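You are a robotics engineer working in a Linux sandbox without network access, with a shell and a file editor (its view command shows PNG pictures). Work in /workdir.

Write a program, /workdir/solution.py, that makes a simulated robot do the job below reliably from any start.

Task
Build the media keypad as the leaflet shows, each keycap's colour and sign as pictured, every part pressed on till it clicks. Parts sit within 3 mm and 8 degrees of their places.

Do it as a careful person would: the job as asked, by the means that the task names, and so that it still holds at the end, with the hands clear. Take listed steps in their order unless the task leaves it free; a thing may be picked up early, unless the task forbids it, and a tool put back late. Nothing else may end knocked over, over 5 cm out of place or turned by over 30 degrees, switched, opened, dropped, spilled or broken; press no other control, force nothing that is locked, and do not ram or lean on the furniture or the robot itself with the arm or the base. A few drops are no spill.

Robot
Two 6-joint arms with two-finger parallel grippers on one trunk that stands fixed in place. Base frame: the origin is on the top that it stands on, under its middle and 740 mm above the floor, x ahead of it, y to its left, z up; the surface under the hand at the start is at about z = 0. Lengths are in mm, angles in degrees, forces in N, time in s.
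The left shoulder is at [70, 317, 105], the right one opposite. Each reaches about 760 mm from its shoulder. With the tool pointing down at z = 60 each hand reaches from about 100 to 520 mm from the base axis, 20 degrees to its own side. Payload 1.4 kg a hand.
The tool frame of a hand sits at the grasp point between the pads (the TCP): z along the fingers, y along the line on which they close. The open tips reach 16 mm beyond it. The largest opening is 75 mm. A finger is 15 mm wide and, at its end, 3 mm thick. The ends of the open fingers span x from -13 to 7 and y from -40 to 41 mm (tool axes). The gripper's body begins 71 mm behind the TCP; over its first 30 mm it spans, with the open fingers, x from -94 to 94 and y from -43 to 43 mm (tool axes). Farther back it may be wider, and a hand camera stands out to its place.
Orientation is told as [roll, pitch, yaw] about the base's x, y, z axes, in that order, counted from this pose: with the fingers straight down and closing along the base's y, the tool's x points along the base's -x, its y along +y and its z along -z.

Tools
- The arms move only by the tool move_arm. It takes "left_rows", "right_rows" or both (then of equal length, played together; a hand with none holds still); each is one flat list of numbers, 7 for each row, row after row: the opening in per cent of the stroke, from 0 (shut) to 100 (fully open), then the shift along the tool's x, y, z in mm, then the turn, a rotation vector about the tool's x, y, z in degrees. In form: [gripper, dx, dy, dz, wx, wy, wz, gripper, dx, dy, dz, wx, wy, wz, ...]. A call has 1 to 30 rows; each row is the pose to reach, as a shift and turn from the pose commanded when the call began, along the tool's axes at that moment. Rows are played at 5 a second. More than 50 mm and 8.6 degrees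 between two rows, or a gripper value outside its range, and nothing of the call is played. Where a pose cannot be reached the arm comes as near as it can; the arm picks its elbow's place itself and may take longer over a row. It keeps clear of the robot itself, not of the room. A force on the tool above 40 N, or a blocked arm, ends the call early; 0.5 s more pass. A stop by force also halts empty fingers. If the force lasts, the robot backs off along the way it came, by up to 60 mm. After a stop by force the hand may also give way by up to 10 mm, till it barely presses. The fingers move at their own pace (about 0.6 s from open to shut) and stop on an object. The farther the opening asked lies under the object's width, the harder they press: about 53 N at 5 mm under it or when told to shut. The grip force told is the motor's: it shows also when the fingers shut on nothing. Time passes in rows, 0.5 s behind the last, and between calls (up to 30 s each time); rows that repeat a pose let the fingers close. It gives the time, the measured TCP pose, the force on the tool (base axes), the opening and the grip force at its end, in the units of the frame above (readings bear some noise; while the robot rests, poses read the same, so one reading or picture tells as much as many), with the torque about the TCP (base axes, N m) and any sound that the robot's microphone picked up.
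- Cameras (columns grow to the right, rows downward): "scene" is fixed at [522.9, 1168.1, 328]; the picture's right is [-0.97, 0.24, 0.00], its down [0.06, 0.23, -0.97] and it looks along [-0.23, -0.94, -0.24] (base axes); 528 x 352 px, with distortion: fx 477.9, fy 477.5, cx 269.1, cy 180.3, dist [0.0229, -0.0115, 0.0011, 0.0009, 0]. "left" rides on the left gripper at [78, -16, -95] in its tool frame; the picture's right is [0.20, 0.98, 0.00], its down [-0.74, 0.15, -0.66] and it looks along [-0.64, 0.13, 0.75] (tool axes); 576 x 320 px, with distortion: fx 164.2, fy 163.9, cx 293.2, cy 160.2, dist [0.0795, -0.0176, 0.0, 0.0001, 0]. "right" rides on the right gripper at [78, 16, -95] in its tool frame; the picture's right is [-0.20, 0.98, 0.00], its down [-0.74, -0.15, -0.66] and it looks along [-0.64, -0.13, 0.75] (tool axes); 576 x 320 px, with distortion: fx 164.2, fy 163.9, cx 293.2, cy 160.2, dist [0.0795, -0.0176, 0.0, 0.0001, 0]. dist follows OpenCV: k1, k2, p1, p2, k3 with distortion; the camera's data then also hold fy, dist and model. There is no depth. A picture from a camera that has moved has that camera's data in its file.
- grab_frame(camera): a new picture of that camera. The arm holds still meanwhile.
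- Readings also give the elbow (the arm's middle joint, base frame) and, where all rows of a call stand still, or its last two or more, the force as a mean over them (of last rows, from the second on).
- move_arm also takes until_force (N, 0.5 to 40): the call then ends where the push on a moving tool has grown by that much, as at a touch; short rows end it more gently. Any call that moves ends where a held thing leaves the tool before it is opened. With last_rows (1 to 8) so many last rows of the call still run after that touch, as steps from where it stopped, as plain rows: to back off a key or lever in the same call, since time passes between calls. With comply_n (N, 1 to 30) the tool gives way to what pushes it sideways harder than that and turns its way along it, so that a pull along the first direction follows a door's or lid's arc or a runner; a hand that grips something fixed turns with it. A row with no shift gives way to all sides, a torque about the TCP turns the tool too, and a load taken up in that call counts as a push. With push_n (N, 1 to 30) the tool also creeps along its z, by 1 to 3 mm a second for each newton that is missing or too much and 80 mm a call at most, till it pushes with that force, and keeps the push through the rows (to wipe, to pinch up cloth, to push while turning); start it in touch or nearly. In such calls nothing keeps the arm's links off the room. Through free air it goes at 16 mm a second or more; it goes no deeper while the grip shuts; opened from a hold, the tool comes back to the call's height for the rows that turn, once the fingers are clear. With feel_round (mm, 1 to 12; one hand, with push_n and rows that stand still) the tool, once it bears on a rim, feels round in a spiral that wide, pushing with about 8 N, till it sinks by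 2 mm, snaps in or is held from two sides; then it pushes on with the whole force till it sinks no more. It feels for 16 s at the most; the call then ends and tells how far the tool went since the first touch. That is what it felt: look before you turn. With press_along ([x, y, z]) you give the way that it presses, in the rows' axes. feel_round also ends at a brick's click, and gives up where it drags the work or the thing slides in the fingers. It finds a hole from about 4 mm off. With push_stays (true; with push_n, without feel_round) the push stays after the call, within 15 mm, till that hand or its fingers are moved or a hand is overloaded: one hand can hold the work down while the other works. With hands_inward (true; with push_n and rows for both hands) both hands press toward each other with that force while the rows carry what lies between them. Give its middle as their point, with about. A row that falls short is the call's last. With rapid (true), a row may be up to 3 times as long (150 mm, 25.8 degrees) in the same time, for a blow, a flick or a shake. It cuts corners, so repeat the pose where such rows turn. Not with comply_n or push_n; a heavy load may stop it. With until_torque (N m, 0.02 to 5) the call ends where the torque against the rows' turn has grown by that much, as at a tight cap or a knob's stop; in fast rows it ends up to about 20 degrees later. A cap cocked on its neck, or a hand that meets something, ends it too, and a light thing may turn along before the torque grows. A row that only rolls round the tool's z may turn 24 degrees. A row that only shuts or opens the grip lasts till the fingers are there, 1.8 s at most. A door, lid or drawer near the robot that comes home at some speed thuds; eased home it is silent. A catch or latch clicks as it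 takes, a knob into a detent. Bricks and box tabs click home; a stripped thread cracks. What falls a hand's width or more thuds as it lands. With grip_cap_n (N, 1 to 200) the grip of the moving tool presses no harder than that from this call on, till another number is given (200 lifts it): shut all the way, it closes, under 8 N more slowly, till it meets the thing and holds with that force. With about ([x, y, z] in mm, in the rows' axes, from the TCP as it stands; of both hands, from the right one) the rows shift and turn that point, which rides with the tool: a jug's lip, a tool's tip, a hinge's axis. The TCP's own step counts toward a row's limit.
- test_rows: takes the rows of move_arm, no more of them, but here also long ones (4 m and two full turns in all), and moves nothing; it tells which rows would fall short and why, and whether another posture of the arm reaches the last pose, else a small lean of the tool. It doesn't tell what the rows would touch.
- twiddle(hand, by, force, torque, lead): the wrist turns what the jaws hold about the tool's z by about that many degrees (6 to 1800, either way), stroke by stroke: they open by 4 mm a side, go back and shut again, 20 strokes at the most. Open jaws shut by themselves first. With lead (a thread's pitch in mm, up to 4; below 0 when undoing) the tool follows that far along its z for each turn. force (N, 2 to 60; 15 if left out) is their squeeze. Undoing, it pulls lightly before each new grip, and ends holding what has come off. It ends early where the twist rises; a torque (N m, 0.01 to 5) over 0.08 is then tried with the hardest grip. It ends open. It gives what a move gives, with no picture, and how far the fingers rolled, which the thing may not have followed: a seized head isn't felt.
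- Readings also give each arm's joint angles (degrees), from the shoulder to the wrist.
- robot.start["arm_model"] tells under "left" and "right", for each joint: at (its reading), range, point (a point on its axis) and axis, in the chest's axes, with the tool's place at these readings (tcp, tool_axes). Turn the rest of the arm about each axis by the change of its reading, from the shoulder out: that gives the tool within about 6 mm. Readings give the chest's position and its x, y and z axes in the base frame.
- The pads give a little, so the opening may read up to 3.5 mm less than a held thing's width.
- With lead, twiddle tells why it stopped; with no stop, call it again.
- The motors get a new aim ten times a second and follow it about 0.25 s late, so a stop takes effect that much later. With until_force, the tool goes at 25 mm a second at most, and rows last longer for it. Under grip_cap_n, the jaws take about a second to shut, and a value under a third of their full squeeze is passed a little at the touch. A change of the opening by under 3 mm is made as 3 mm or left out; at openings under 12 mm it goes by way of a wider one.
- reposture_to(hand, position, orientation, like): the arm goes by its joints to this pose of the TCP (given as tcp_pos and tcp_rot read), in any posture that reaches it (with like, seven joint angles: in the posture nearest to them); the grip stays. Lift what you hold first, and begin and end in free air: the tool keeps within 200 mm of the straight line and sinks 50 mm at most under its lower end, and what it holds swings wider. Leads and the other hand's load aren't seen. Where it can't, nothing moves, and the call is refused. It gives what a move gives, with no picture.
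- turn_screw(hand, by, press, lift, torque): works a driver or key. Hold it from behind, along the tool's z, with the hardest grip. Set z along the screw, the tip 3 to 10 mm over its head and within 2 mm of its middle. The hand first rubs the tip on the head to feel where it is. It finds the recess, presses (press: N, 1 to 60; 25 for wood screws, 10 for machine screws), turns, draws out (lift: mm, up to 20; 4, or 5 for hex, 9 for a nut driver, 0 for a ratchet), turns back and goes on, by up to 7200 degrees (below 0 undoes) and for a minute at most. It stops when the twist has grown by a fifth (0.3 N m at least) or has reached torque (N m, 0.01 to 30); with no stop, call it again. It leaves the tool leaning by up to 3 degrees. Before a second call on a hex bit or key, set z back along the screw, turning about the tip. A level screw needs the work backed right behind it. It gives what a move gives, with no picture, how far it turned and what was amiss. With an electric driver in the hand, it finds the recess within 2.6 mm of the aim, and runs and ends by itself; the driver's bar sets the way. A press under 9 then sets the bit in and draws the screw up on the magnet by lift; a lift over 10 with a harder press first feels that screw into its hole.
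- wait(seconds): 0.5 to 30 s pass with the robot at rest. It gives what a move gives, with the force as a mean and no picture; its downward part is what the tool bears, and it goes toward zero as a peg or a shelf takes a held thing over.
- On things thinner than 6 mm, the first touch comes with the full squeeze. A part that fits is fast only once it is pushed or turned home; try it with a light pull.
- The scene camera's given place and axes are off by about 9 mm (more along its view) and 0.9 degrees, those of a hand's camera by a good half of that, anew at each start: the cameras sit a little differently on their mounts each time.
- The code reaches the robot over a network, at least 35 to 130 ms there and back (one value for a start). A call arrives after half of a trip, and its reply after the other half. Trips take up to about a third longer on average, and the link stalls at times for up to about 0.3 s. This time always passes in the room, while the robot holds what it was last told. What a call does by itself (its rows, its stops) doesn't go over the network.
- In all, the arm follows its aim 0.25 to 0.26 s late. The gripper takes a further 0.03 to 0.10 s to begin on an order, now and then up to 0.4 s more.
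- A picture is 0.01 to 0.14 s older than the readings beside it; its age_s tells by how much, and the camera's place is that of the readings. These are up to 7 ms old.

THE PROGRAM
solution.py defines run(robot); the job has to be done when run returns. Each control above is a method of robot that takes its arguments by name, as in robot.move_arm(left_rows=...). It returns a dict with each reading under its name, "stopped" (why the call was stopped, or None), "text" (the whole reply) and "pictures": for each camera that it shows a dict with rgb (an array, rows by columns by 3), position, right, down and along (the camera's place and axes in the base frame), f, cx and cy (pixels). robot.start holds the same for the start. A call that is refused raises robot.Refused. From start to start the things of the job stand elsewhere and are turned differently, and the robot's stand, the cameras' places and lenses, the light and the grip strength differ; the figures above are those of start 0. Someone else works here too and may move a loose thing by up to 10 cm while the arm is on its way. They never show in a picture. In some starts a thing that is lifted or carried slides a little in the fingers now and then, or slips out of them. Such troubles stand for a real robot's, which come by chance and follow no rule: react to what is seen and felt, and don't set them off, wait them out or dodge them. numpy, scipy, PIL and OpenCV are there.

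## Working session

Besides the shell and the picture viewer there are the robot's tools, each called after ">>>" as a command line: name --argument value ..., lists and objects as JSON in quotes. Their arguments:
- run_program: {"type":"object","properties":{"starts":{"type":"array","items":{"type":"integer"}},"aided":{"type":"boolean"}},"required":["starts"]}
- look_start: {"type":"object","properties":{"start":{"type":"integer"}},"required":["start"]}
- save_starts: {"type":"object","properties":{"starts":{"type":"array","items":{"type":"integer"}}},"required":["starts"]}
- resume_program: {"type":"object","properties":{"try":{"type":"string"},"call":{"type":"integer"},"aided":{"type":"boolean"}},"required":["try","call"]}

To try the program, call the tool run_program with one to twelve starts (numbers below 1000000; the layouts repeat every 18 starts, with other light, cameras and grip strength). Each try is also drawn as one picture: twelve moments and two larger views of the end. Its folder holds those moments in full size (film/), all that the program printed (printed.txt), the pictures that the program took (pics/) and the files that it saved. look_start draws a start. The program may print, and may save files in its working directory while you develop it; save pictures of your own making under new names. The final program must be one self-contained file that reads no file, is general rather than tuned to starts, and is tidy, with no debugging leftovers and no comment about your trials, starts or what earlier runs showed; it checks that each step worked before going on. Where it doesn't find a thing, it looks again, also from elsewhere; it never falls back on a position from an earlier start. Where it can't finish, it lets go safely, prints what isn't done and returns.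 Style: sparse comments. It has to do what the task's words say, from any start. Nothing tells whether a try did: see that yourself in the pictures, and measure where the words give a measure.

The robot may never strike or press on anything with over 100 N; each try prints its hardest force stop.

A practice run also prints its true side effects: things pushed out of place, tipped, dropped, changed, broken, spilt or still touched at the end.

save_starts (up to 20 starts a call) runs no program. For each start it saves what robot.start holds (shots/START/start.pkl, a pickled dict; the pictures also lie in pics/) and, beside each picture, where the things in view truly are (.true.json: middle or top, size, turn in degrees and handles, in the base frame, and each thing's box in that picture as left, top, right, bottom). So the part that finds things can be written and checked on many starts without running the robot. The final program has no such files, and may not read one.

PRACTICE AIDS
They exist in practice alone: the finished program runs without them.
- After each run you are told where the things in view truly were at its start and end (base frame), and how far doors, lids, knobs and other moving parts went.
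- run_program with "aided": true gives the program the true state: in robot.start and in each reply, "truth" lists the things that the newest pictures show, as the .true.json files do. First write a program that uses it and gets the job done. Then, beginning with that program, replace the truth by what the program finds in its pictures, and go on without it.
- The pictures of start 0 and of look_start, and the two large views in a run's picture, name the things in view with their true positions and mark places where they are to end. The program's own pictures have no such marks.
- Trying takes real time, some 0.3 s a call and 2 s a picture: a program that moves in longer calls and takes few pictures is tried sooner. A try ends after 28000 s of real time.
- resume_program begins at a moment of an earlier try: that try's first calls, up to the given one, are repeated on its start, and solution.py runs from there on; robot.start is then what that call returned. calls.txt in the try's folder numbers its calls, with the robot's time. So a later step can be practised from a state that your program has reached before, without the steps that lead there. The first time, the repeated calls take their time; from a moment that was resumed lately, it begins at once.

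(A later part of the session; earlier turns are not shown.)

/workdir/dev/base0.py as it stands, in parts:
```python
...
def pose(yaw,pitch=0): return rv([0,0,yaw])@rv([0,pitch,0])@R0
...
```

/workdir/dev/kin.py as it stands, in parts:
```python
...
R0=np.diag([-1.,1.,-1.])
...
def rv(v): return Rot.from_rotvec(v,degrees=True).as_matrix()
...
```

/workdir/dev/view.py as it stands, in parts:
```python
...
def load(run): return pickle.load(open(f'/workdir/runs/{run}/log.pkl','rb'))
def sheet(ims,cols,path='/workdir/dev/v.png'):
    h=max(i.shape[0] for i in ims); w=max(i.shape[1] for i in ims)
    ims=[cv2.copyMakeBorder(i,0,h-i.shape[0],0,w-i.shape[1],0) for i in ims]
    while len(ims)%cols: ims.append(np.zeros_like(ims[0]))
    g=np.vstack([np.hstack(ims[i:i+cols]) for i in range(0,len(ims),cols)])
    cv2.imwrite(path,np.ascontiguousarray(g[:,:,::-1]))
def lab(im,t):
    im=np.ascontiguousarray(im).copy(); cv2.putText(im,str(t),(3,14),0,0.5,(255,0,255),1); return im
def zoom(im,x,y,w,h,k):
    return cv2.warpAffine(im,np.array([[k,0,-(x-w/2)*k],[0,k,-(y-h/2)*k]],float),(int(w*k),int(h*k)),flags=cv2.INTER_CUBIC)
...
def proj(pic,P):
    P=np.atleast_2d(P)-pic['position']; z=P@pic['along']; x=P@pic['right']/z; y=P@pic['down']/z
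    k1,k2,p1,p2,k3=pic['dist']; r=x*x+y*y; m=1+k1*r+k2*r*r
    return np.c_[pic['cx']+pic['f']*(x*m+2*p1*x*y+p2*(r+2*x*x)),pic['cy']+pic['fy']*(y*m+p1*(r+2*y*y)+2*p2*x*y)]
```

```bash
cd /workdir; python3 - <<'E'
import sys; sys.path.insert(0,'dev')
from view import *
L=load('006_start0')['log']
ims=[]
for l in L[:7]:
    u=proj(l['pic'],np.array(l['read']['left_tcp_pos'])+[0,0,50])[0]
    print(u,l['read']['left_tcp_pos'],l['read']['left_tcp_rot'])
    ims.append(zoom(l['pic']['rgb'],*u,210,190,2))
sheet(ims,4)
sheet([zoom(np.ascontiguousarray(l['pic']['rgb'][::-1,::-1]),285,105,300,210,2.5) for l in (L[7],L[9],L[10],L[11])],2,'dev/v2.png')
print([l['read']['left_width'] for l in L[7:12]])
E
```

```text
[381.57986624 186.51888685] [256.7, 654.7, 132.4] [1.0, -0.1, -10.1]
[379.99796586 189.14009868] [260.5, 658.4, 130.3] [0.9, -0.1, -10.9]
[378.93309886 189.83903824] [262.0, 658.7, 129.6] [1.0, -0.2, -7.4]
[377.84084033 191.730599  ] [263.6, 659.3, 127.5] [1.1, -0.3, -4.1]
[377.18423615 191.87799012] [264.5, 659.4, 127.4] [1.3, -0.5, -0.2]
[376.47864718 192.90817854] [265.4, 659.5, 126.2] [1.4, -0.7, 3.3]
[366.25834652 201.82143542] [299.4, 703.7, 130.0] [0.9, -69.9, 74.6]
[75.1, 53.1, 33.9, 17.1, 0.0]
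```

View /workdir/dev/v.png

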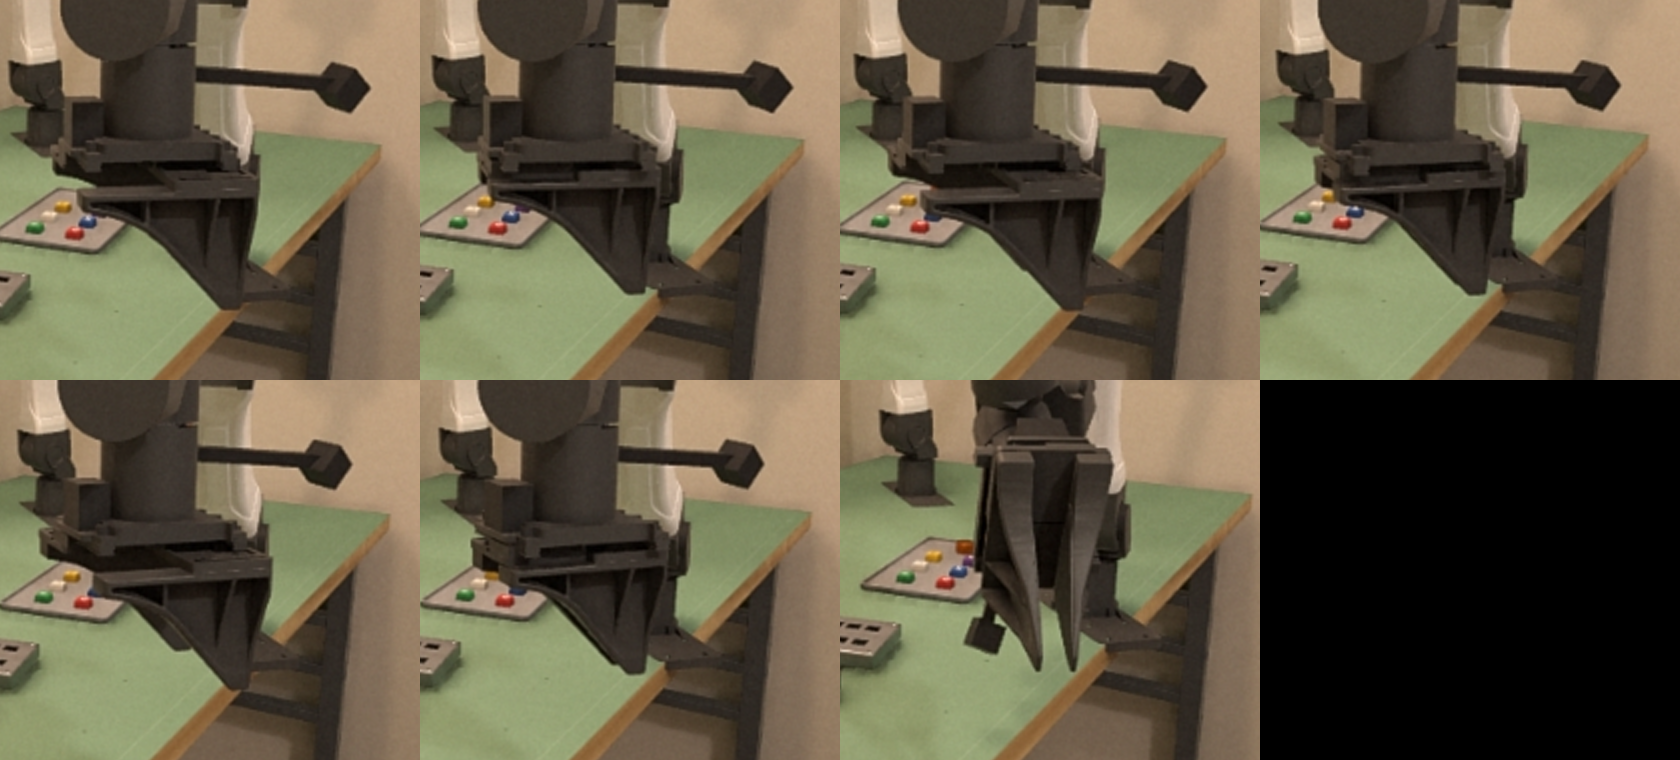

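View /workdir/dev/v2.png

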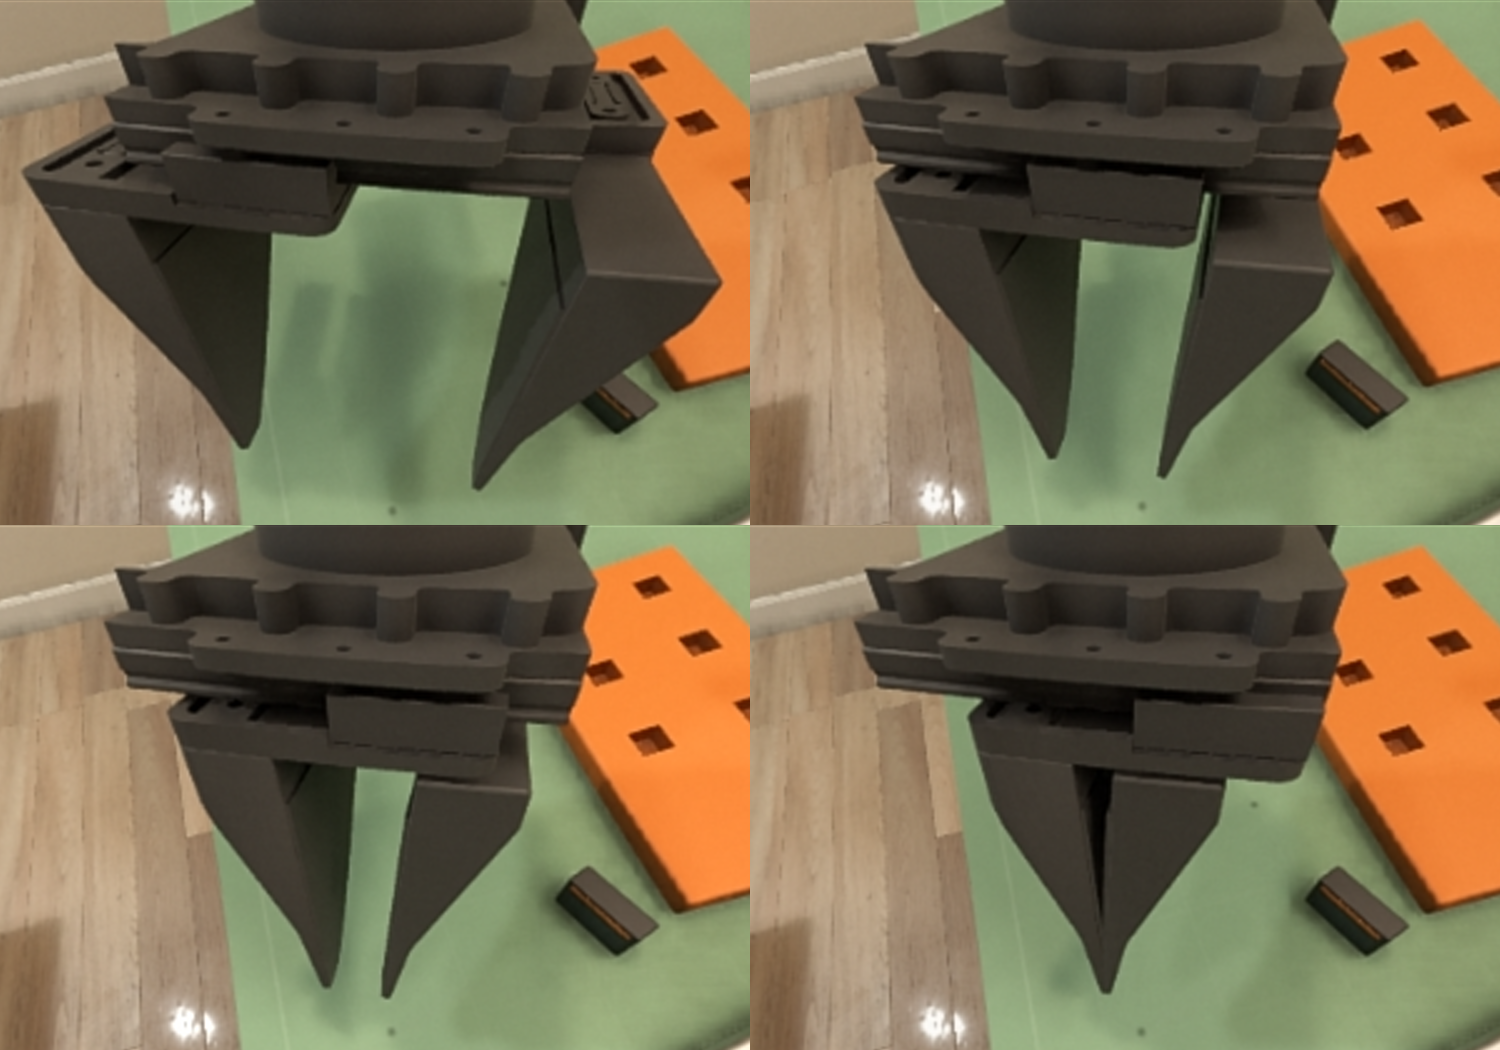

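```bash
cd /workdir; python3 - <<'E'
import sys; sys.path.insert(0,'dev')
from view import *
from kin import *
np.set_printoptions(precision=1,suppress=True,linewidth=170)
D=load('006_start0');L=D['log']
S=[l for l in L if l['tag'].startswith('step')]
p0=np.array(S[0]['read']['left_tcp_pos']); q0=np.array(S[0]['read']['left_joint angles']); c=np.zeros(3)
print(p0,q0)
for i,l in enumerate(S):
    c+=R0@l['v']; r=l['read']
    if i<32 or i%2: print(c,np.array(r['left_tcp_pos'])-p0,r['left_tcp_rot'],(np.array(r['left_joint angles'])-q0)[[0,1,3,4,5,6]],r['left_force'])
E
```

```text
[380.9 344.3  61.5] [-6.8 21.4  0.  93.4 64.3 90.3 -6.5]
[-1.  0.  0.] [0. 0. 0.] [0.4, -0.8, 0.3] [0. 0. 0. 0. 0. 0.] [-1.6, 0.4, 0.3]
[-2.  0.  0.] [-0.2  0.6 -0.1] [0.4, -0.8, 0.3] [-0.1  0.   0.   0.   0.  -0.2] [-1.0, -0.2, -0.1]
[-3.  0.  0.] [-0.1  0.9  0. ] [0.4, -0.8, 0.3] [-0.2  0.   0.   0.   0.  -0.3] [-1.8, -1.0, -0.6]
[-4.  0.  0.] [-0.1  1.   0. ] [0.4, -0.8, 0.3] [-0.2  0.   0.   0.   0.  -0.3] [0.6, 0.8, -0.1]
[-5.  0.  0.] [-2.   2.1 -1.5] [0.3, -0.6, 0.2] [-0.4  0.   0.5 -0.1  0.  -0.4] [0.8, 0.7, 0.2]
[-6.  0.  0.] [-3.1  2.1 -2.3] [0.3, -0.4, 0.2] [-0.4  0.   0.7 -0.1  0.  -0.5] [1.7, 0.0, 0.3]
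[-7.  0.  0.] [-4.9  2.1 -3.8] [0.3, 0.0, 0.2] [-0.4 -0.1  1.2 -0.3  0.  -0.5] [0.2, -0.1, 0.0]
[-8.  0.  0.] [-5.7  1.8 -3.9] [0.3, 0.0, 0.2] [-0.4 -0.2  1.4 -0.3  0.  -0.5] [0.1, 0.5, 0.5]
[-7.  0.  0.] [-5.7  1.7 -4. ] [0.3, 0.0, 0.2] [-0.4 -0.2  1.3 -0.3  0.  -0.5] [0.5, 0.3, 1.0]
[-6.  0.  0.] [-5.7  1.7 -3.9] [0.3, 0.0, 0.2] [-0.4 -0.1  1.3 -0.3  0.  -0.5] [-1.1, -0.3, -1.2]
[-5.  0.  0.] [-5.3  1.7 -3.6] [0.3, -0.1, 0.2] [-0.4 -0.1  1.2 -0.3  0.  -0.5] [-1.0, -1.0, 0.4]
[-4.  0.  0.] [-3.6  2.2 -2.7] [0.3, -0.3, 0.2] [-0.4 -0.1  0.9 -0.3  0.  -0.5] [-0.9, -1.4, -0.3]
[-3.  0.  0.] [-2.4  2.2 -1.9] [0.3, -0.6, 0.2] [-0.4 -0.1  0.7 -0.3  0.  -0.5] [-2.3, -0.6, -1.2]
[-2.  0.  0.] [-0.8  2.5 -0.6] [0.4, -0.8, 0.2] [-0.4 -0.1  0.2 -0.1  0.  -0.5] [-2.0, -0.6, -1.0]
[-1.  0.  0.] [-0.2  2.7 -0.8] [0.4, -0.8, 0.2] [-0.4  0.1  0.1 -0.1  0.  -0.5] [-2.1, -0.6, -1.3]
[0. 0. 0.] [-0.2  2.5 -0.7] [0.4, -0.8, 0.2] [-0.4  0.1  0.1 -0.1  0.  -0.5] [-1.1, -1.5, -0.4]
[1. 0. 0.] [ 1.6  2.3 -0.1] [0.4, -0.9, 0.2] [-0.4  0.3 -0.4  0.1  0.  -0.5] [-1.4, -0.8, -0.1]
[2. 0. 0.] [ 3.5  2.4 -0.1] [0.4, -1.0, 0.2] [-0.3  0.7 -0.9  0.1  0.  -0.5] [-1.7, -0.2, -0.8]
[3. 0. 0.] [ 4.   2.7 -0.2] [0.4, -0.9, 0.2] [-0.4  0.9 -1.2  0.2  0.  -0.5] [-1.8, -0.4, -0.5]
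[4. 0. 0.] [ 4.9  3.  -0.3] [0.4, -0.9, 0.2] [-0.4  1.1 -1.4  0.3  0.  -0.5] [-2.1, -0.2, 0.0]
[5. 0. 0.] [ 5.4  2.4 -0.3] [0.4, -0.9, 0.1] [-0.3  1.2 -1.5  0.3  0.  -0.5] [-0.9, -1.1, -0.8]
[6. 0. 0.] [ 7.3  3.1 -0.7] [0.4, -0.9, 0.2] [-0.4  1.7 -2.2  0.5  0.  -0.5] [-2.0, -0.3, -1.1]
[7. 0. 0.] [ 7.4  3.1 -0.7] [0.4, -0.9, 0.2] [-0.4  1.7 -2.2  0.4  0.  -0.5] [-1.1, -0.9, -0.2]
[8. 0. 0.] [ 8.8  3.  -0.1] [0.4, -0.9, 0.1] [-0.3  1.9 -2.7  0.7 -0.1 -0.5] [-3.0, -0.1, -1.8]
[7. 0. 0.] [8.9 3.  0. ] [0.4, -1.0, 0.1] [-0.3  1.9 -2.7  0.7 -0.1 -0.5] [-1.5, 0.5, 0.0]
[6. 0. 0.] [ 8.9  3.3 -0.1] [0.4, -1.0, 0.2] [-0.4  1.9 -2.7  0.6 -0.1 -0.5] [-0.9, -0.4, 0.7]
[5. 0. 0.] [8.8 3.3 0. ] [0.4, -1.0, 0.2] [-0.4  1.9 -2.6  0.6 -0.1 -0.5] [0.3, 0.3, 1.0]
[4. 0. 0.] [ 8.8  2.3 -0.2] [0.4, -0.9, 0.1] [-0.2  1.9 -2.6  0.6 -0.1 -0.5] [1.6, -0.1, 0.6]
[3. 0. 0.] [ 6.2  3.3 -1.6] [0.3, -0.5, 0.2] [-0.4  1.9 -2.2  0.6 -0.1 -0.5] [1.1, 0.0, -0.1]
[2. 0. 0.] [ 5.   2.9 -2.7] [0.3, -0.2, 0.2] [-0.4  1.9 -1.8  0.6 -0.1 -0.5] [0.7, -0.3, 1.3]
[1. 0. 0.] [ 3.9  2.9 -3.2] [0.3, -0.1, 0.2] [-0.4  1.7 -1.6  0.6 -0.1 -0.5] [2.8, 0.4, 0.1]
[0. 0. 0.] [ 2.8  3.1 -3.7] [0.2, 0.0, 0.3] [-0.5  1.6 -1.2  0.5 -0.1 -0.5] [0.0, 0.1, 1.0]
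[0. 2. 0.] [ 2.7  3.7 -3.7] [0.2, 0.0, 0.2] [-0.6  1.6 -1.2  0.5 -0.1 -0.6] [1.5, 0.6, -0.3]
[0. 4. 0.] [ 1.6  6.  -4.1] [0.2, 0.0, 0.3] [-0.9  1.5 -1.   0.4 -0.1 -1. ] [1.8, -0.6, 0.4]
[0. 6. 0.] [ 1.6  6.7 -4.1] [0.2, 0.0, 0.3] [-1.   1.5 -1.   0.3 -0.1 -1.1] [1.2, -0.2, -0.1]
[0. 8. 0.] [ 1.1  9.7 -4.3] [0.2, 0.0, 0.3] [-1.5  1.5 -1.   0.4 -0.1 -1.5] [0.4, -0.4, -0.5]
[0. 6. 0.] [ 1.1  8.8 -4. ] [0.2, 0.0, 0.2] [-1.3  1.5 -1.   0.3 -0.1 -1.5] [1.3, -0.7, 0.7]
[0. 4. 0.] [ 1.2  7.9 -3.9] [0.2, 0.0, 0.1] [-1.2  1.5 -1.   0.4 -0.1 -1.5] [0.4, 0.2, -0.5]
[0. 2. 0.] [ 1.5  7.1 -4.3] [0.2, 0.0, 0.0] [-1.1  1.5 -1.   0.4 -0.1 -1.3] [0.3, 0.4, 1.2]
[0. 0. 0.] [ 1.6  5.1 -3.8] [0.2, 0.0, 0.0] [-0.8  1.5 -1.   0.4 -0.1 -1. ] [0.3, 0.3, 0.1]
[ 0. -2.  0.] [ 2.1  2.9 -3.9] [0.2, -0.1, 0.0] [-0.4  1.4 -1.   0.3 -0.1 -0.7] [3.1, 0.2, 0.5]
[ 0. -4.  0.] [ 2.3  0.5 -3.8] [0.2, -0.1, 0.0] [-0.1  1.4 -0.9  0.3 -0.1 -0.4] [1.5, -0.7, 0.3]
[ 0. -6.  0.] [ 2.6 -1.3 -3.8] [0.2, -0.1, 0.0] [ 0.2  1.4 -0.9  0.3 -0.1 -0.1] [1.5, 0.1, -0.3]
[ 0. -8.  0.] [ 1.8 -4.  -4.3] [0.2, 0.0, 0.0] [ 0.6  1.2 -0.6  0.2 -0.1  0.3] [1.6, 0.4, 0.7]
[ 0. -6.  0.] [ 1.6 -3.6 -3.6] [0.2, -0.1, 0.1] [ 0.6  1.1 -0.6  0.2 -0.1  0.3] [1.0, 0.6, -0.3]
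[ 0. -4.  0.] [ 1.5 -2.5 -3.8] [0.2, -0.1, 0.2] [ 0.3  1.1 -0.6  0.2 -0.1  0.3] [1.0, 0.6, -0.2]
[ 0. -2.  0.] [ 1.4 -0.5 -3.5] [0.2, -0.1, 0.2] [ 0.1  1.1 -0.6  0.2 -0.1  0. ] [-1.0, 0.2, 0.2]
[0. 0. 0.] [ 1.   1.1 -3.5] [0.2, -0.1, 0.3] [-0.2  1.1 -0.6  0.2 -0.1 -0.2] [0.1, 0.0, -0.5]
[ 0.  0. -2.] [ 2.   1.  -3.8] [0.2, -0.3, 0.3] [-0.2  1.1 -0.6  0.  -0.1 -0.2] [0.6, 0.4, 0.3]
[ 0.  0. -4.] [ 1.9  1.4 -5.3] [0.3, -0.5, 0.2] [-0.3  1.1 -0.2 -0.5 -0.1 -0.3] [1.2, 0.3, -0.5]
[ 0.  0. -6.] [ 1.9  1.4 -6.9] [0.3, -0.5, 0.2] [-0.2  1.1  0.2 -0.9 -0.1 -0.3] [0.6, 0.7, 0.5]
[ 0.  0. -8.] [ 2.2  1.6 -7.3] [0.3, -0.7, 0.2] [-0.3  1.1  0.2 -1.1 -0.1 -0.3] [0.3, -0.7, 0.6]
[ 0.  0. -6.] [ 2.1  1.6 -7.2] [0.3, -0.6, 0.2] [-0.3  1.1  0.2 -1.1 -0.1 -0.3] [0.4, -0.1, 0.5]
[ 0.  0. -4.] [ 1.7  1.4 -7.1] [0.3, -0.5, 0.3] [-0.3  1.1  0.2 -0.9 -0.1 -0.3] [0.5, -0.6, -0.6]
[ 0.  0. -2.] [ 0.6  1.7 -6.7] [0.2, -0.2, 0.2] [-0.3  1.1  0.2 -0.6 -0.1 -0.3] [-0.5, 0.3, -0.8]
[0. 0. 0.] [-0.1  1.3 -6.3] [0.2, -0.1, 0.2] [-0.3  1.1  0.1 -0.4 -0.1 -0.4] [-0.1, 0.2, 0.0]
[0. 0. 2.] [-0.6  1.6 -5. ] [0.2, 0.1, 0.2] [-0.3  1.1 -0.1  0.1 -0.1 -0.4] [0.3, -0.8, -0.5]
[0. 0. 4.] [ 1.   1.5 -1.6] [0.2, 0.0, 0.2] [-0.3  1.1 -1.   0.7 -0.1 -0.4] [-1.3, -0.9, -0.5]
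[0. 0. 6.] [ 1.2  1.5 -0.5] [0.2, -0.1, 0.2] [-0.3  1.1 -1.3  1.  -0.1 -0.3] [-0.1, 0.5, 0.3]
[0. 0. 8.] [0.5 1.4 1. ] [0.2, 0.1, 0.2] [-0.3  1.1 -1.5  1.4 -0.1 -0.4] [-0.9, 0.3, -0.2]
[0. 0. 6.] [0.8 1.  1.1] [0.2, 0.1, 0.2] [-0.2  1.  -1.5  1.4 -0.1 -0.3] [0.7, 0.8, -0.3]
[0. 0. 4.] [0.8 2.  1. ] [0.2, 0.0, 0.2] [-0.3  1.  -1.5  1.3 -0.1 -0.4] [0.4, 0.4, -0.5]
[0. 0. 2.] [2.4 1.4 0.5] [0.2, -0.3, 0.2] [-0.3  1.  -1.5  0.9 -0.1 -0.4] [0.2, -0.7, 0.5]
[0. 0. 0.] [ 2.6  2.  -1.5] [0.2, -0.5, 0.2] [-0.3  1.  -1.   0.4 -0.1 -0.4] [1.1, 0.2, -0.5]
```

```bash
cd /workdir
python3 - <<'E'
import sys; sys.path.insert(0,'dev')
from view import *
from kin import *
L=load('006_start0')['log']
ims=[]
for i in (18,19,22,25,33,34):
    pic=L[i]['pic']; k=3
    X,Y=np.meshgrid(np.arange(-90,90,1/k),np.arange(70,-70,-1/k))
    P=np.c_[X.ravel(),Y.ravel(),np.full(X.size,15)]@rv([0,0,-33]).T+[353,346,0]
    u=proj(pic,P).astype(np.float32).reshape(*X.shape,2)
    ims.append(lab(cv2.remap(pic['rgb'],u,None,cv2.INTER_CUBIC),i))
sheet(ims,3)
E
```

```text
(no output)
```

View /workdir/dev/v.png

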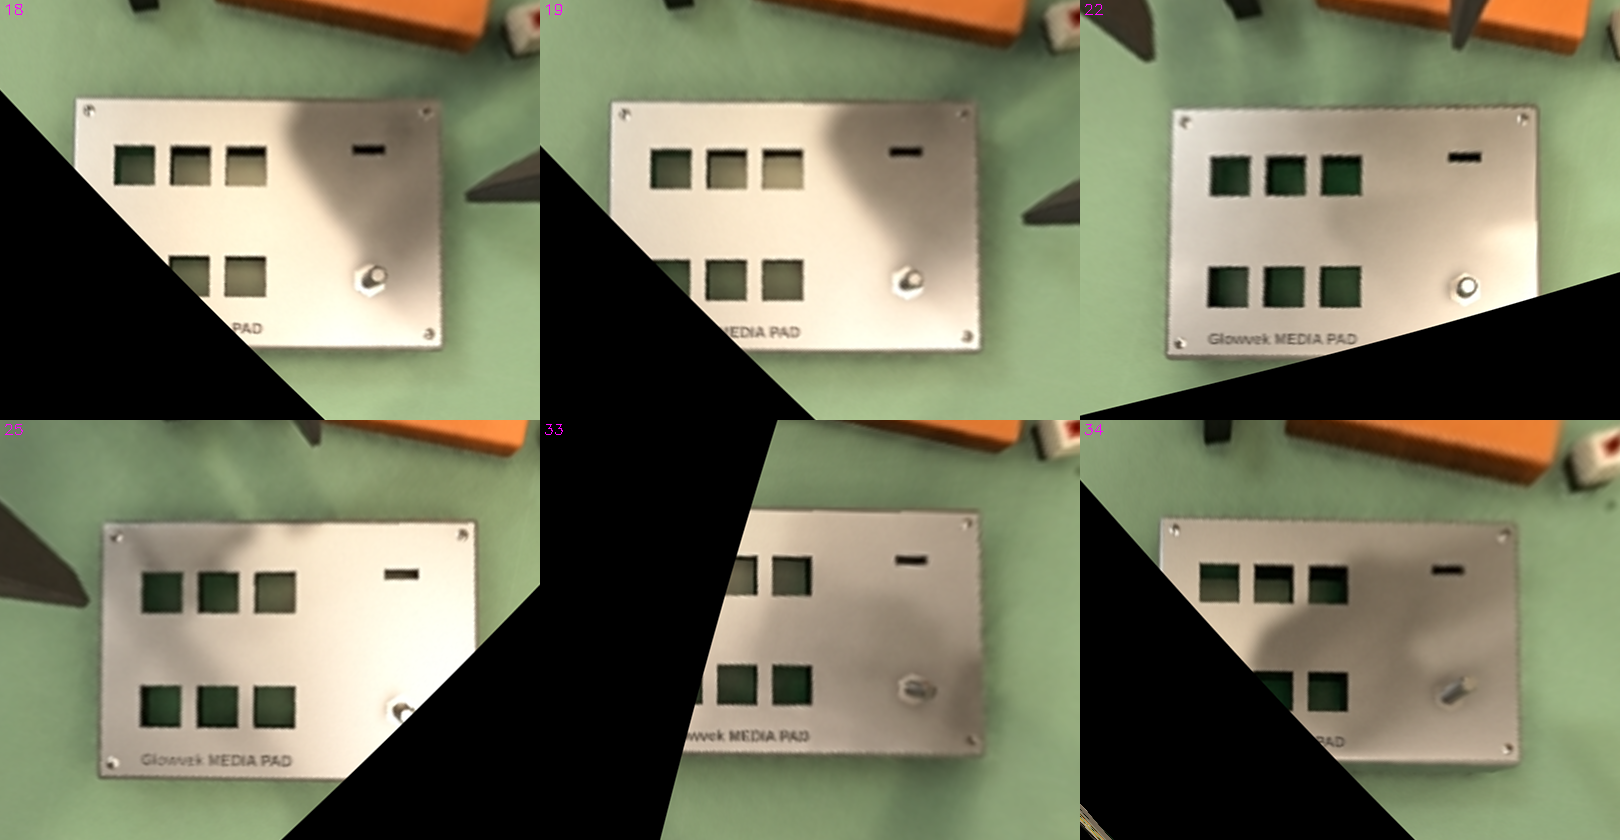

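```bash
cd /workdir; mkdir -p src; cat > src/a_geom.py <<'E'
import math

import cv2
import numpy as np
from scipy.spatial.transform import Rotation

X, Y, Z = np.eye(3)


def turn(vector):
    """Rotation matrix of a rotation vector in degrees."""
    return cv2.Rodrigues(np.radians(np.asarray(vector, float)))[0]


def turn_vector(R):
    return Rotation.from_matrix(R[:3, :3]).as_rotvec(degrees=True)


def frame(R=None, p=(0, 0, 0)):
    T = np.eye(4)
    if R is not None:
        T[:3, :3] = R
    T[:3, 3] = p
    return T


def shift(x, y, z):
    return frame(None, (x, y, z))


def spin(x, y, z):
    return frame(turn((x, y, z)))


def inverse(T):
    return frame(T[:3, :3].T, -T[:3, :3].T @ T[:3, 3])


def place(T, points):
    return np.asarray(points, float) @ T[:3, :3].T + T[:3, 3]


def nudge(T, step):
    """T moved by step[:3] and turned about its own origin by step[3:], both in the outer frame."""
    return frame(turn(step[3:]) @ T[:3, :3], T[:3, 3] + step[:3])


def offset(A, B):
    """The step that takes B to A."""
    return np.r_[A[:3, 3] - B[:3, 3], turn_vector(A[:3, :3] @ B[:3, :3].T)]


def norm(v):
    return float(np.linalg.norm(v))


def unit(v):
    return np.asarray(v, float) / max(norm(v), 1e-9)


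def angle(a, b):
    return math.degrees(math.acos(np.clip(unit(a) @ unit(b), -1, 1)))


def heading(v):
    return math.degrees(math.atan2(v[1], v[0]))


def wrap(a, period=360):
    return (a + period / 2) % period - period / 2


def swing(a, b):
    """Rotation vector of the shortest turn from direction a to direction b."""
    return unit(np.cross(a, b)) * angle(a, b)


def squared(R):
    u, _, vt = np.linalg.svd(R)
    return u @ vt


E
cat > src/c_fit.py <<'E'
def blur(image, sigma):
    return cv2.GaussianBlur(image, (0, 0), sigma, borderType=cv2.BORDER_REPLICATE)


def local_colour(rgb, weight, sigma):
    """The colours of the weighted pixels, spread smoothly over the whole patch."""
    both = np.dstack([rgb * weight[..., None], weight])
    h, w = weight.shape
    wide = blur(cv2.resize(both, (w // 3 + 1, h // 3 + 1), interpolation=cv2.INTER_AREA), sigma)
    mix = blur(both, sigma) + 0.02 * cv2.resize(wide, (w, h)) + 1e-4 * both.mean((0, 1))
    return mix[..., :3] / (mix[..., 3:] + 1e-12)


class Lens:
    def __init__(self, picture):
        self.f, self.centre = picture["f"], np.array([picture["cx"], picture["cy"]])
        self.focal = np.array([picture["f"], picture.get("fy", picture["f"])])
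        self.dist = np.asarray(picture.get("dist", np.zeros(5)), float)
        self.shape = picture["rgb"].shape[:2]
        pixels = np.dstack(np.meshgrid(np.arange(self.shape[1]), np.arange(self.shape[0])))
        goal = (pixels - self.centre) / self.focal
        xy = goal.copy()
        for _ in range(25):
            xy += goal - self.distort(xy)
        self.rays = np.dstack([xy, np.ones(self.shape)]).astype(np.float32)
        self.reach = 1.1 * float(np.linalg.norm(xy, axis=2).max())

    def distort(self, xy):
        k1, k2, p1, p2, k3 = self.dist
        x, y = xy[..., 0], xy[..., 1]
        r = x * x + y * y
        gain = 1 + r * (k1 + r * (k2 + r * k3))
        return np.stack([x * gain + 2 * p1 * x * y + p2 * (r + 2 * x * x),
                         y * gain + 2 * p2 * x * y + p1 * (r + 2 * y * y)], -1)

    def project(self, points):
        xy = points[..., :2] / np.maximum(points[..., 2:], 1.0)
        beyond = np.maximum(np.linalg.norm(xy, axis=-1, keepdims=True) / self.reach, 1)
        return self.distort(xy / beyond) * beyond * self.focal + self.centre


class Patch:
    """The part of a picture in which a model is compared with what is seen."""

    def __init__(self, view, model, pose, margin, scale=1):
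        self.view, self.model, self.scale = view, model, scale
        uv = view.pixels(place(pose, model.corners))
        size = np.array(view.lens.shape[::-1])
        self.origin = np.clip(np.floor(uv.min(0)) - margin, 0, size - 8 * scale).astype(int)
        end = np.clip(np.ceil(uv.max(0)) + margin, self.origin + 8 * scale, size).astype(int)
        self.size = (end - self.origin) // scale
        self.rgb, self.rays = self.cut(view.rgb), self.cut(view.lens.rays)
        self.valid = self.cut(view.valid) > 0.99
        self.ground = self.cut(view.ground) > 0.99 if model.loose else self.valid
        self.sigma = math.hypot(PSF / scale, 0.5) if scale > 1 else PSF
        if scale > 1:
            self.rgb = blur(self.rgb, 0.5)

    def cut(self, image):
        (x, y), (w, h), k = self.origin, self.size, self.scale
        part = np.ascontiguousarray(image[y:y + h * k, x:x + w * k], np.float32)
        return cv2.resize(part, (int(w), int(h)), interpolation=cv2.INTER_AREA) if k > 1 else part

    def draw(self, pose):
        """Each region's share of each pixel, and the inverse depth."""
        model, lens = self.model, self.view.lens
        T = inverse(self.view.pose) @ pose
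        eye = inverse(T)[:3, 3]
        clear = np.ones(self.size[::-1], np.float32)
        depth = np.zeros_like(clear)
        shares = {}
        for piece in sorted(model.pieces, key=lambda p: p.distance(eye)):
            gaps = piece.normals @ eye - piece.levels
            front = np.flatnonzero(gaps > 0.05)
            points = place(T, piece.points)
            uv = (lens.project(points) - self.origin + 0.5) / self.scale - 0.5
            x0, y0 = np.maximum(np.floor(uv.min(0)).astype(int) - 2, 0)
            x1, y1 = np.minimum(np.ceil(uv.max(0)).astype(int) + 3, self.size)
            if x1 <= x0 or y1 <= y0 or not len(front) or points[:, 2].max() < 5:
                continue
            box = np.s_[y0:y1, x0:x1]
            rays = self.rays[box].reshape(-1, 3).T
            edges = np.flatnonzero(gaps[piece.owner] > 0.05)
            planes = np.cross(points[piece.edges[edges, 1]], points[piece.edges[edges, 0]])
            planes *= lens.f / self.scale / (np.linalg.norm(planes[:, :2], axis=1, keepdims=True) + 1e-9)
            outside = np.clip(0.5 - planes.astype(np.float32) @ rays, 0, 1)
            cover = np.maximum(1 - (piece.owner[edges] == front[:, None]).astype(np.float32) @ outside, 0)
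            total = cover.sum(0)
            cover *= clear[box].ravel() / np.maximum(total, 1)
            slopes = (-(piece.normals[front] @ T[:3, :3].T) / gaps[front, None]).astype(np.float32)
            near, far = 1 / np.maximum([points[:, 2].min(), points[:, 2].max()], 20)
            depth[box] += (np.clip(slopes @ rays, far, near) * cover).sum(0).reshape(y1 - y0, -1)
            clear[box] *= 1 - np.minimum(total, 1).reshape(y1 - y0, -1)
            for face, part in zip(front, cover):
                region = piece.regions[face]
                if region not in shares:
                    shares[region] = np.zeros_like(clear)
                shares[region][box] += part.reshape(y1 - y0, -1)
        return shares, clear, depth

    def compare(self, pose):
        """The misfit of each pixel, its weight, the synthetic picture and the inverse depth."""
        shares, clear, depth = self.draw(pose)
        clear = blur(clear, self.sigma)
        shares = {region: blur(share, self.sigma) for region, share in shares.items()}
        weight = self.valid.astype(np.float32)
        for region in [r for r in shares if r[0] == "mask"]:
            weight *= shares.pop(region) < 0.03
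        drawn = clear[..., None] * local_colour(self.rgb, weight * self.ground * (clear > 0.93), 2.0)
        for region in [r for r in shares if r[1] is None]:
            share = shares.pop(region)
            drawn += share[..., None] * local_colour(self.rgb, weight * (share > 0.9), 1.5)
        strain, self.colours = 0.0, {}
        inside = (clear < 0.99) & (weight > 0)
        if shares and inside.any():
            names = list(shares)
            stack = np.stack([shares[name] for name in names], -1)
            colours, strain = paint(names, stack[inside], (self.rgb - drawn)[inside], self.view.light, self.scale)
            drawn += stack @ colours
            self.colours = dict(zip(names, colours))
        self.inside, self.strain = inside, strain
        return self.rgb - drawn, weight, drawn, blur(depth, 1.5) / (blur(1 - clear, 1.3) + 1e-6), clear

    def equations(self, pose, soft):
        misfit, weight, drawn, depth, clear = self.compare(pose)
        error = (misfit ** 2).sum(2) / soft ** 2
        self.cost = float((weight * np.log1p(np.minimum(error, 8))).sum() + self.strain / soft ** 2)
        self.area = float(self.inside.sum())
        self.misfit = math.sqrt(float(np.minimum(error, 8)[self.inside].sum()) / max(self.area, 1)) * soft
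        gu, gv = (cv2.Sobel(drawn, cv2.CV_32F, a, 1 - a, ksize=1, scale=0.5) for a in (1, 0))
        use = (clear < 0.98) & (weight > 0) & ((gu ** 2 + gv ** 2).sum(2) > 4)
        rays, near = self.rays[use], np.clip(depth[use], 1e-3, 0.05)[:, None]
        R, p = self.view.pose[:3, :3], self.view.pose[:3, 3]
        arm = (rays / near) @ R.T + p - pose[:3, 3]
        rates = []
        for axis in (0, 1):
            pull = (R[:, axis] - rays[:, axis:axis + 1] * R[:, 2]) * near * self.view.lens.f / self.scale
            rates.append(np.hstack([pull, np.radians(np.cross(arm, pull))]))
        J = -(gu[use][..., None] * rates[0][:, None] + gv[use][..., None] * rates[1][:, None])
        w = (1 / (1 + error[use]) / NOISE ** 2)[:, None, None]
        J, weighted = J.reshape(-1, 6), (J * w).reshape(-1, 6)
        return weighted.T @ J, weighted.T @ misfit[use].ravel()


def paint(regions, shares, seen, light, scale):
    """Face colours that explain the pixels best while staying near their materials' colours."""
    n = len(regions)
    base = np.array([PAINT[name] for name, _ in regions], float) * light
    same = np.array([[a[0] == b[0] for b in regions] for a in regions], float)
    shade = np.einsum("ia,jb->iajb", base, base) * (0.35 ** 2 * same + 0.25 ** 2 * np.eye(n))[:, None, :, None]
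    tint = 0.1 * np.linalg.norm(base, axis=1) / 2 + 6
    spread = shade.reshape(3 * n, 3 * n) + np.kron(np.outer(tint, tint) * (same + 0.3 * np.eye(n)), np.eye(3))
    stiffness = np.linalg.inv(spread) * (2 * NOISE / scale) ** 2
    gram = (shares.T @ shares).astype(float)
    change = np.linalg.solve(np.kron(gram, np.eye(3)) + stiffness, (shares.T @ seen - gram @ base).ravel())
    return (base + change.reshape(n, 3)).astype(np.float32), float(change @ stiffness @ change)


class Fit:
    """The pose of a model that matches one or more views best, near a guess."""

    def __init__(self, model, views, guess, slack=(20, 20), plan=((2, 4), (1, 8)), prior=None, around=None):
        self.pose = guess
        prior = guess if prior is None else prior
        slack = np.repeat(slack, 3) if len(slack) == 2 else np.asarray(slack)
        stiffness = np.diag(1.0 / slack ** 2) if slack.ndim == 1 else slack
        for scale, rounds in plan:
            patches = [Patch(v, model, self.pose if around is None else around, 5 + 4 * scale, scale) for v in views]
            for left in range(rounds, -1, -1):
                parts = [patch.equations(self.pose, 50 if scale > 1 else 30) for patch in patches]
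                self.information = sum(part[0] for part in parts)
                pull = sum(part[1] for part in parts) + stiffness @ offset(prior, self.pose)
                step = np.linalg.solve(self.information + stiffness + 0.03 * np.eye(6), pull)
                if not left or max(norm(step[:3]), norm(step[3:]) * model.radius / 57) < 0.03 * scale ** 2:
                    break
                self.pose = nudge(self.pose, step * min(1.3, 4 * scale / norm(step[:3]), 12 / norm(step[3:])))
        self.patches = patches
        self.cost = sum(patch.cost for patch in patches)
        self.area = sum(patch.area for patch in patches)
        self.misfit = max(patch.misfit for patch in patches)
        self.doubt = np.sqrt(np.diag(np.linalg.inv(self.information + 1e-4 * np.eye(6))))


E
cat > src/b_models.py <<'E'
PSF, NOISE = 0.75, 20.0
PAINT = {
    "cream": (205, 190, 155), "black": (40, 36, 31), "stem": (165, 35, 28), "glass": (35, 34, 48),
    "stripe": (215, 115, 45), "plug": (150, 135, 105), "copper": (175, 80, 22), "steel": (130, 118, 105),
    "wall": (100, 92, 80), "blue": (45, 80, 140), "green": (45, 130, 62), "purple": (100, 58, 125),
    "yellow": (215, 160, 35), "red": (195, 45, 35), "white": (215, 195, 165), "ink": (45, 40, 35),
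    "chalk": (225, 205, 180), "orange": (220, 110, 40),
}


class Piece:
    """A convex solid lofted through rings of points, or one flat ring."""

    def __init__(self, rings, paint, top=None):
        rings = np.asarray(rings, float)
        count, n = rings.shape[:2]
        self.points = rings.reshape(-1, 3)
        faces = [list(range((count - 1) * n, count * n))]
        faces += [[k * n + i, k * n + (i + 1) % n, k * n + n + (i + 1) % n, k * n + n + i]
                  for k in range(count - 1) for i in range(n)]
        if count > 1:
            faces.append(list(range(n - 1, -1, -1)))
        self.edges = np.array([(a, b) for face in faces for a, b in zip(face, face[1:] + face[:1])])
        self.owner = np.repeat(np.arange(len(faces)), [len(face) for face in faces])
        self.paints = [top or paint] + [paint] * (len(faces) - 1)
        self.settle()

    def settle(self):
        self.normals = np.zeros((len(self.paints), 3))
        np.add.at(self.normals, self.owner, np.cross(*self.points[self.edges.T]))
        self.normals /= np.linalg.norm(self.normals, axis=1, keepdims=True)
        first = self.edges[np.searchsorted(self.owner, np.arange(len(self.paints))), 0]
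        self.levels = (self.normals * self.points[first]).sum(1)
        self.low, self.high = self.points.min(0), self.points.max(0)
        self.regions = [(name, tuple(np.round(normal * 2))) if name in PAINT else (name, None)
                        for name, normal in zip(self.paints, self.normals)]

    def moved(self, T):
        other = object.__new__(Piece)
        other.points, other.edges, other.owner, other.paints = place(T, self.points), self.edges, self.owner, self.paints
        other.settle()
        return other

    def distance(self, eye):
        gap = np.maximum(np.maximum(self.low - eye, eye - self.high), 0)
        return round(gap[2], 3), gap[0] ** 2 + gap[1] ** 2


class Model:
    def __init__(self, pieces, loose=False):
        self.pieces, self.loose = pieces, loose
        self.corners = np.vstack([p.points for p in pieces if p.paints[0] != "mask"])
        self.radius = float(np.linalg.norm(self.corners, axis=1).max())


def oblong(z, w, d=None, at=(0, 0)):
    d = w if d is None else d
    return [(at[0] + a * w / 2, at[1] + b * d / 2, z) for a, b in ((1, 1), (-1, 1), (-1, -1), (1, -1))]


def circle(z, width, at=(0, 0), n=12):
    turns = np.arange(n) * 2 * math.pi / n
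    return [(at[0] + width / 2 * math.cos(a), at[1] + width / 2 * math.sin(a), z) for a in turns]


E
cat > dev/lib.py <<'E'
import sys,pickle,time
sys.path.insert(0,'/workdir/dev')
import view as V
for f in ('a_geom','b_models','c_fit'): exec(open(f'/workdir/src/{f}.py').read(),globals())
np.set_printoptions(precision=2,suppress=True,linewidth=170)
cv2.setNumThreads(1)
_l={}
class View:
    def __init__(s,pic,pose=None):
        k=(pic['f'],pic['cx']); 
        if k not in _l: _l[k]=Lens(pic)
        s.lens=_l[k]; s.rgb=pic['rgb'].astype(np.float32)
        s.pose=frame(squared(np.c_[pic['right'],pic['down'],pic['along']]),pic['position']) if pose is None else pose
        s.valid=np.ones(s.lens.shape,np.float32); s.ground=s.valid.copy(); s.light=1.0
    def pixels(s,P): return s.lens.project(place(inverse(s.pose),P))
def toolT(r): return frame(Rotation.from_euler('xyz',r['left_tcp_rot'],degrees=True).as_matrix()@np.diag([-1.,1,-1]),r['left_tcp_pos'])
def show(fit,k=4,i=0):
    p=fit.patches[i]; m,w,dr,_,_=p.compare(fit.pose)
    im=np.hstack([p.rgb,dr*(0.3+0.7*w[...,None]),128+2*m*w[...,None]]).clip(0,255).astype(np.uint8)
    return cv2.resize(im[::-1,::-1],None,fx=k,fy=k,interpolation=cv2.INTER_NEAREST)
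E
cat > dev/t1.py <<'E'
from lib import *
def case_model(g):
    W,D,H,hx,px,y1,y2,hw,sx,sy,sw,sd=g
    P=[Piece([oblong(-H,W,D),oblong(0,W,D)],'side',top='plate')]
    for y in (y1,y2):
        for i in (-1,0,1): P.append(Piece([oblong(.01,hw,at=(hx+i*px,y))],'hole'))
    P.append(Piece([oblong(.01,sw,sd,at=(sx,sy))],'black'))
    P.append(Piece([circle(0,13,(39,-19.5)),circle(14,9,(39,-19.5))],'mask'))
    return Model(P)
g=[128,88,14,-24,19.05,20,-18.5,14,38.6,25.6,11.5,3.5]
if __name__=='__main__':
  L=V.load('006_start0')['log']
  m=case_model(g); ims=[]
  for i in (18,22,25,34):
    v=View(L[i]['pic']); T=frame(turn((0,0,-33)),(353,346,14))
    v.valid[150:,140:430]=0
    t=time.time(); f=Fit(m,[v],T,plan=((8,6),(4,6),(2,5),(1,8)),slack=(20,5))
    print(i,offset(f.pose,T),f.misfit,f.doubt,time.time()-t)
    ims.append(show(f,2))
  V.sheet(ims,1)
E
cd dev; python3 t1.py
```

```text
18 [-4.33  0.37 -7.24 -1.18  2.77  0.39] 16.859035477367325 [0.01 0.01 0.04 0.07 0.1  0.01] 0.19934558868408203
22 [-3.29 -5.42 -6.04 -1.22  1.22  0.06] 16.48819415262296 [0.02 0.02 0.04 0.07 0.08 0.02] 0.15395808219909668
25 [ 1.05 -9.25 -2.88 -0.79  1.34  0.12] 16.379835118743046 [0.02 0.01 0.04 0.11 0.06 0.02] 0.22897624969482422
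34 [ 0.65  1.03 -8.42 -1.48  2.31  0.08] 12.567400725780857 [0.03 0.02 0.07 0.08 0.08 0.03] 0.24065208435058594
```

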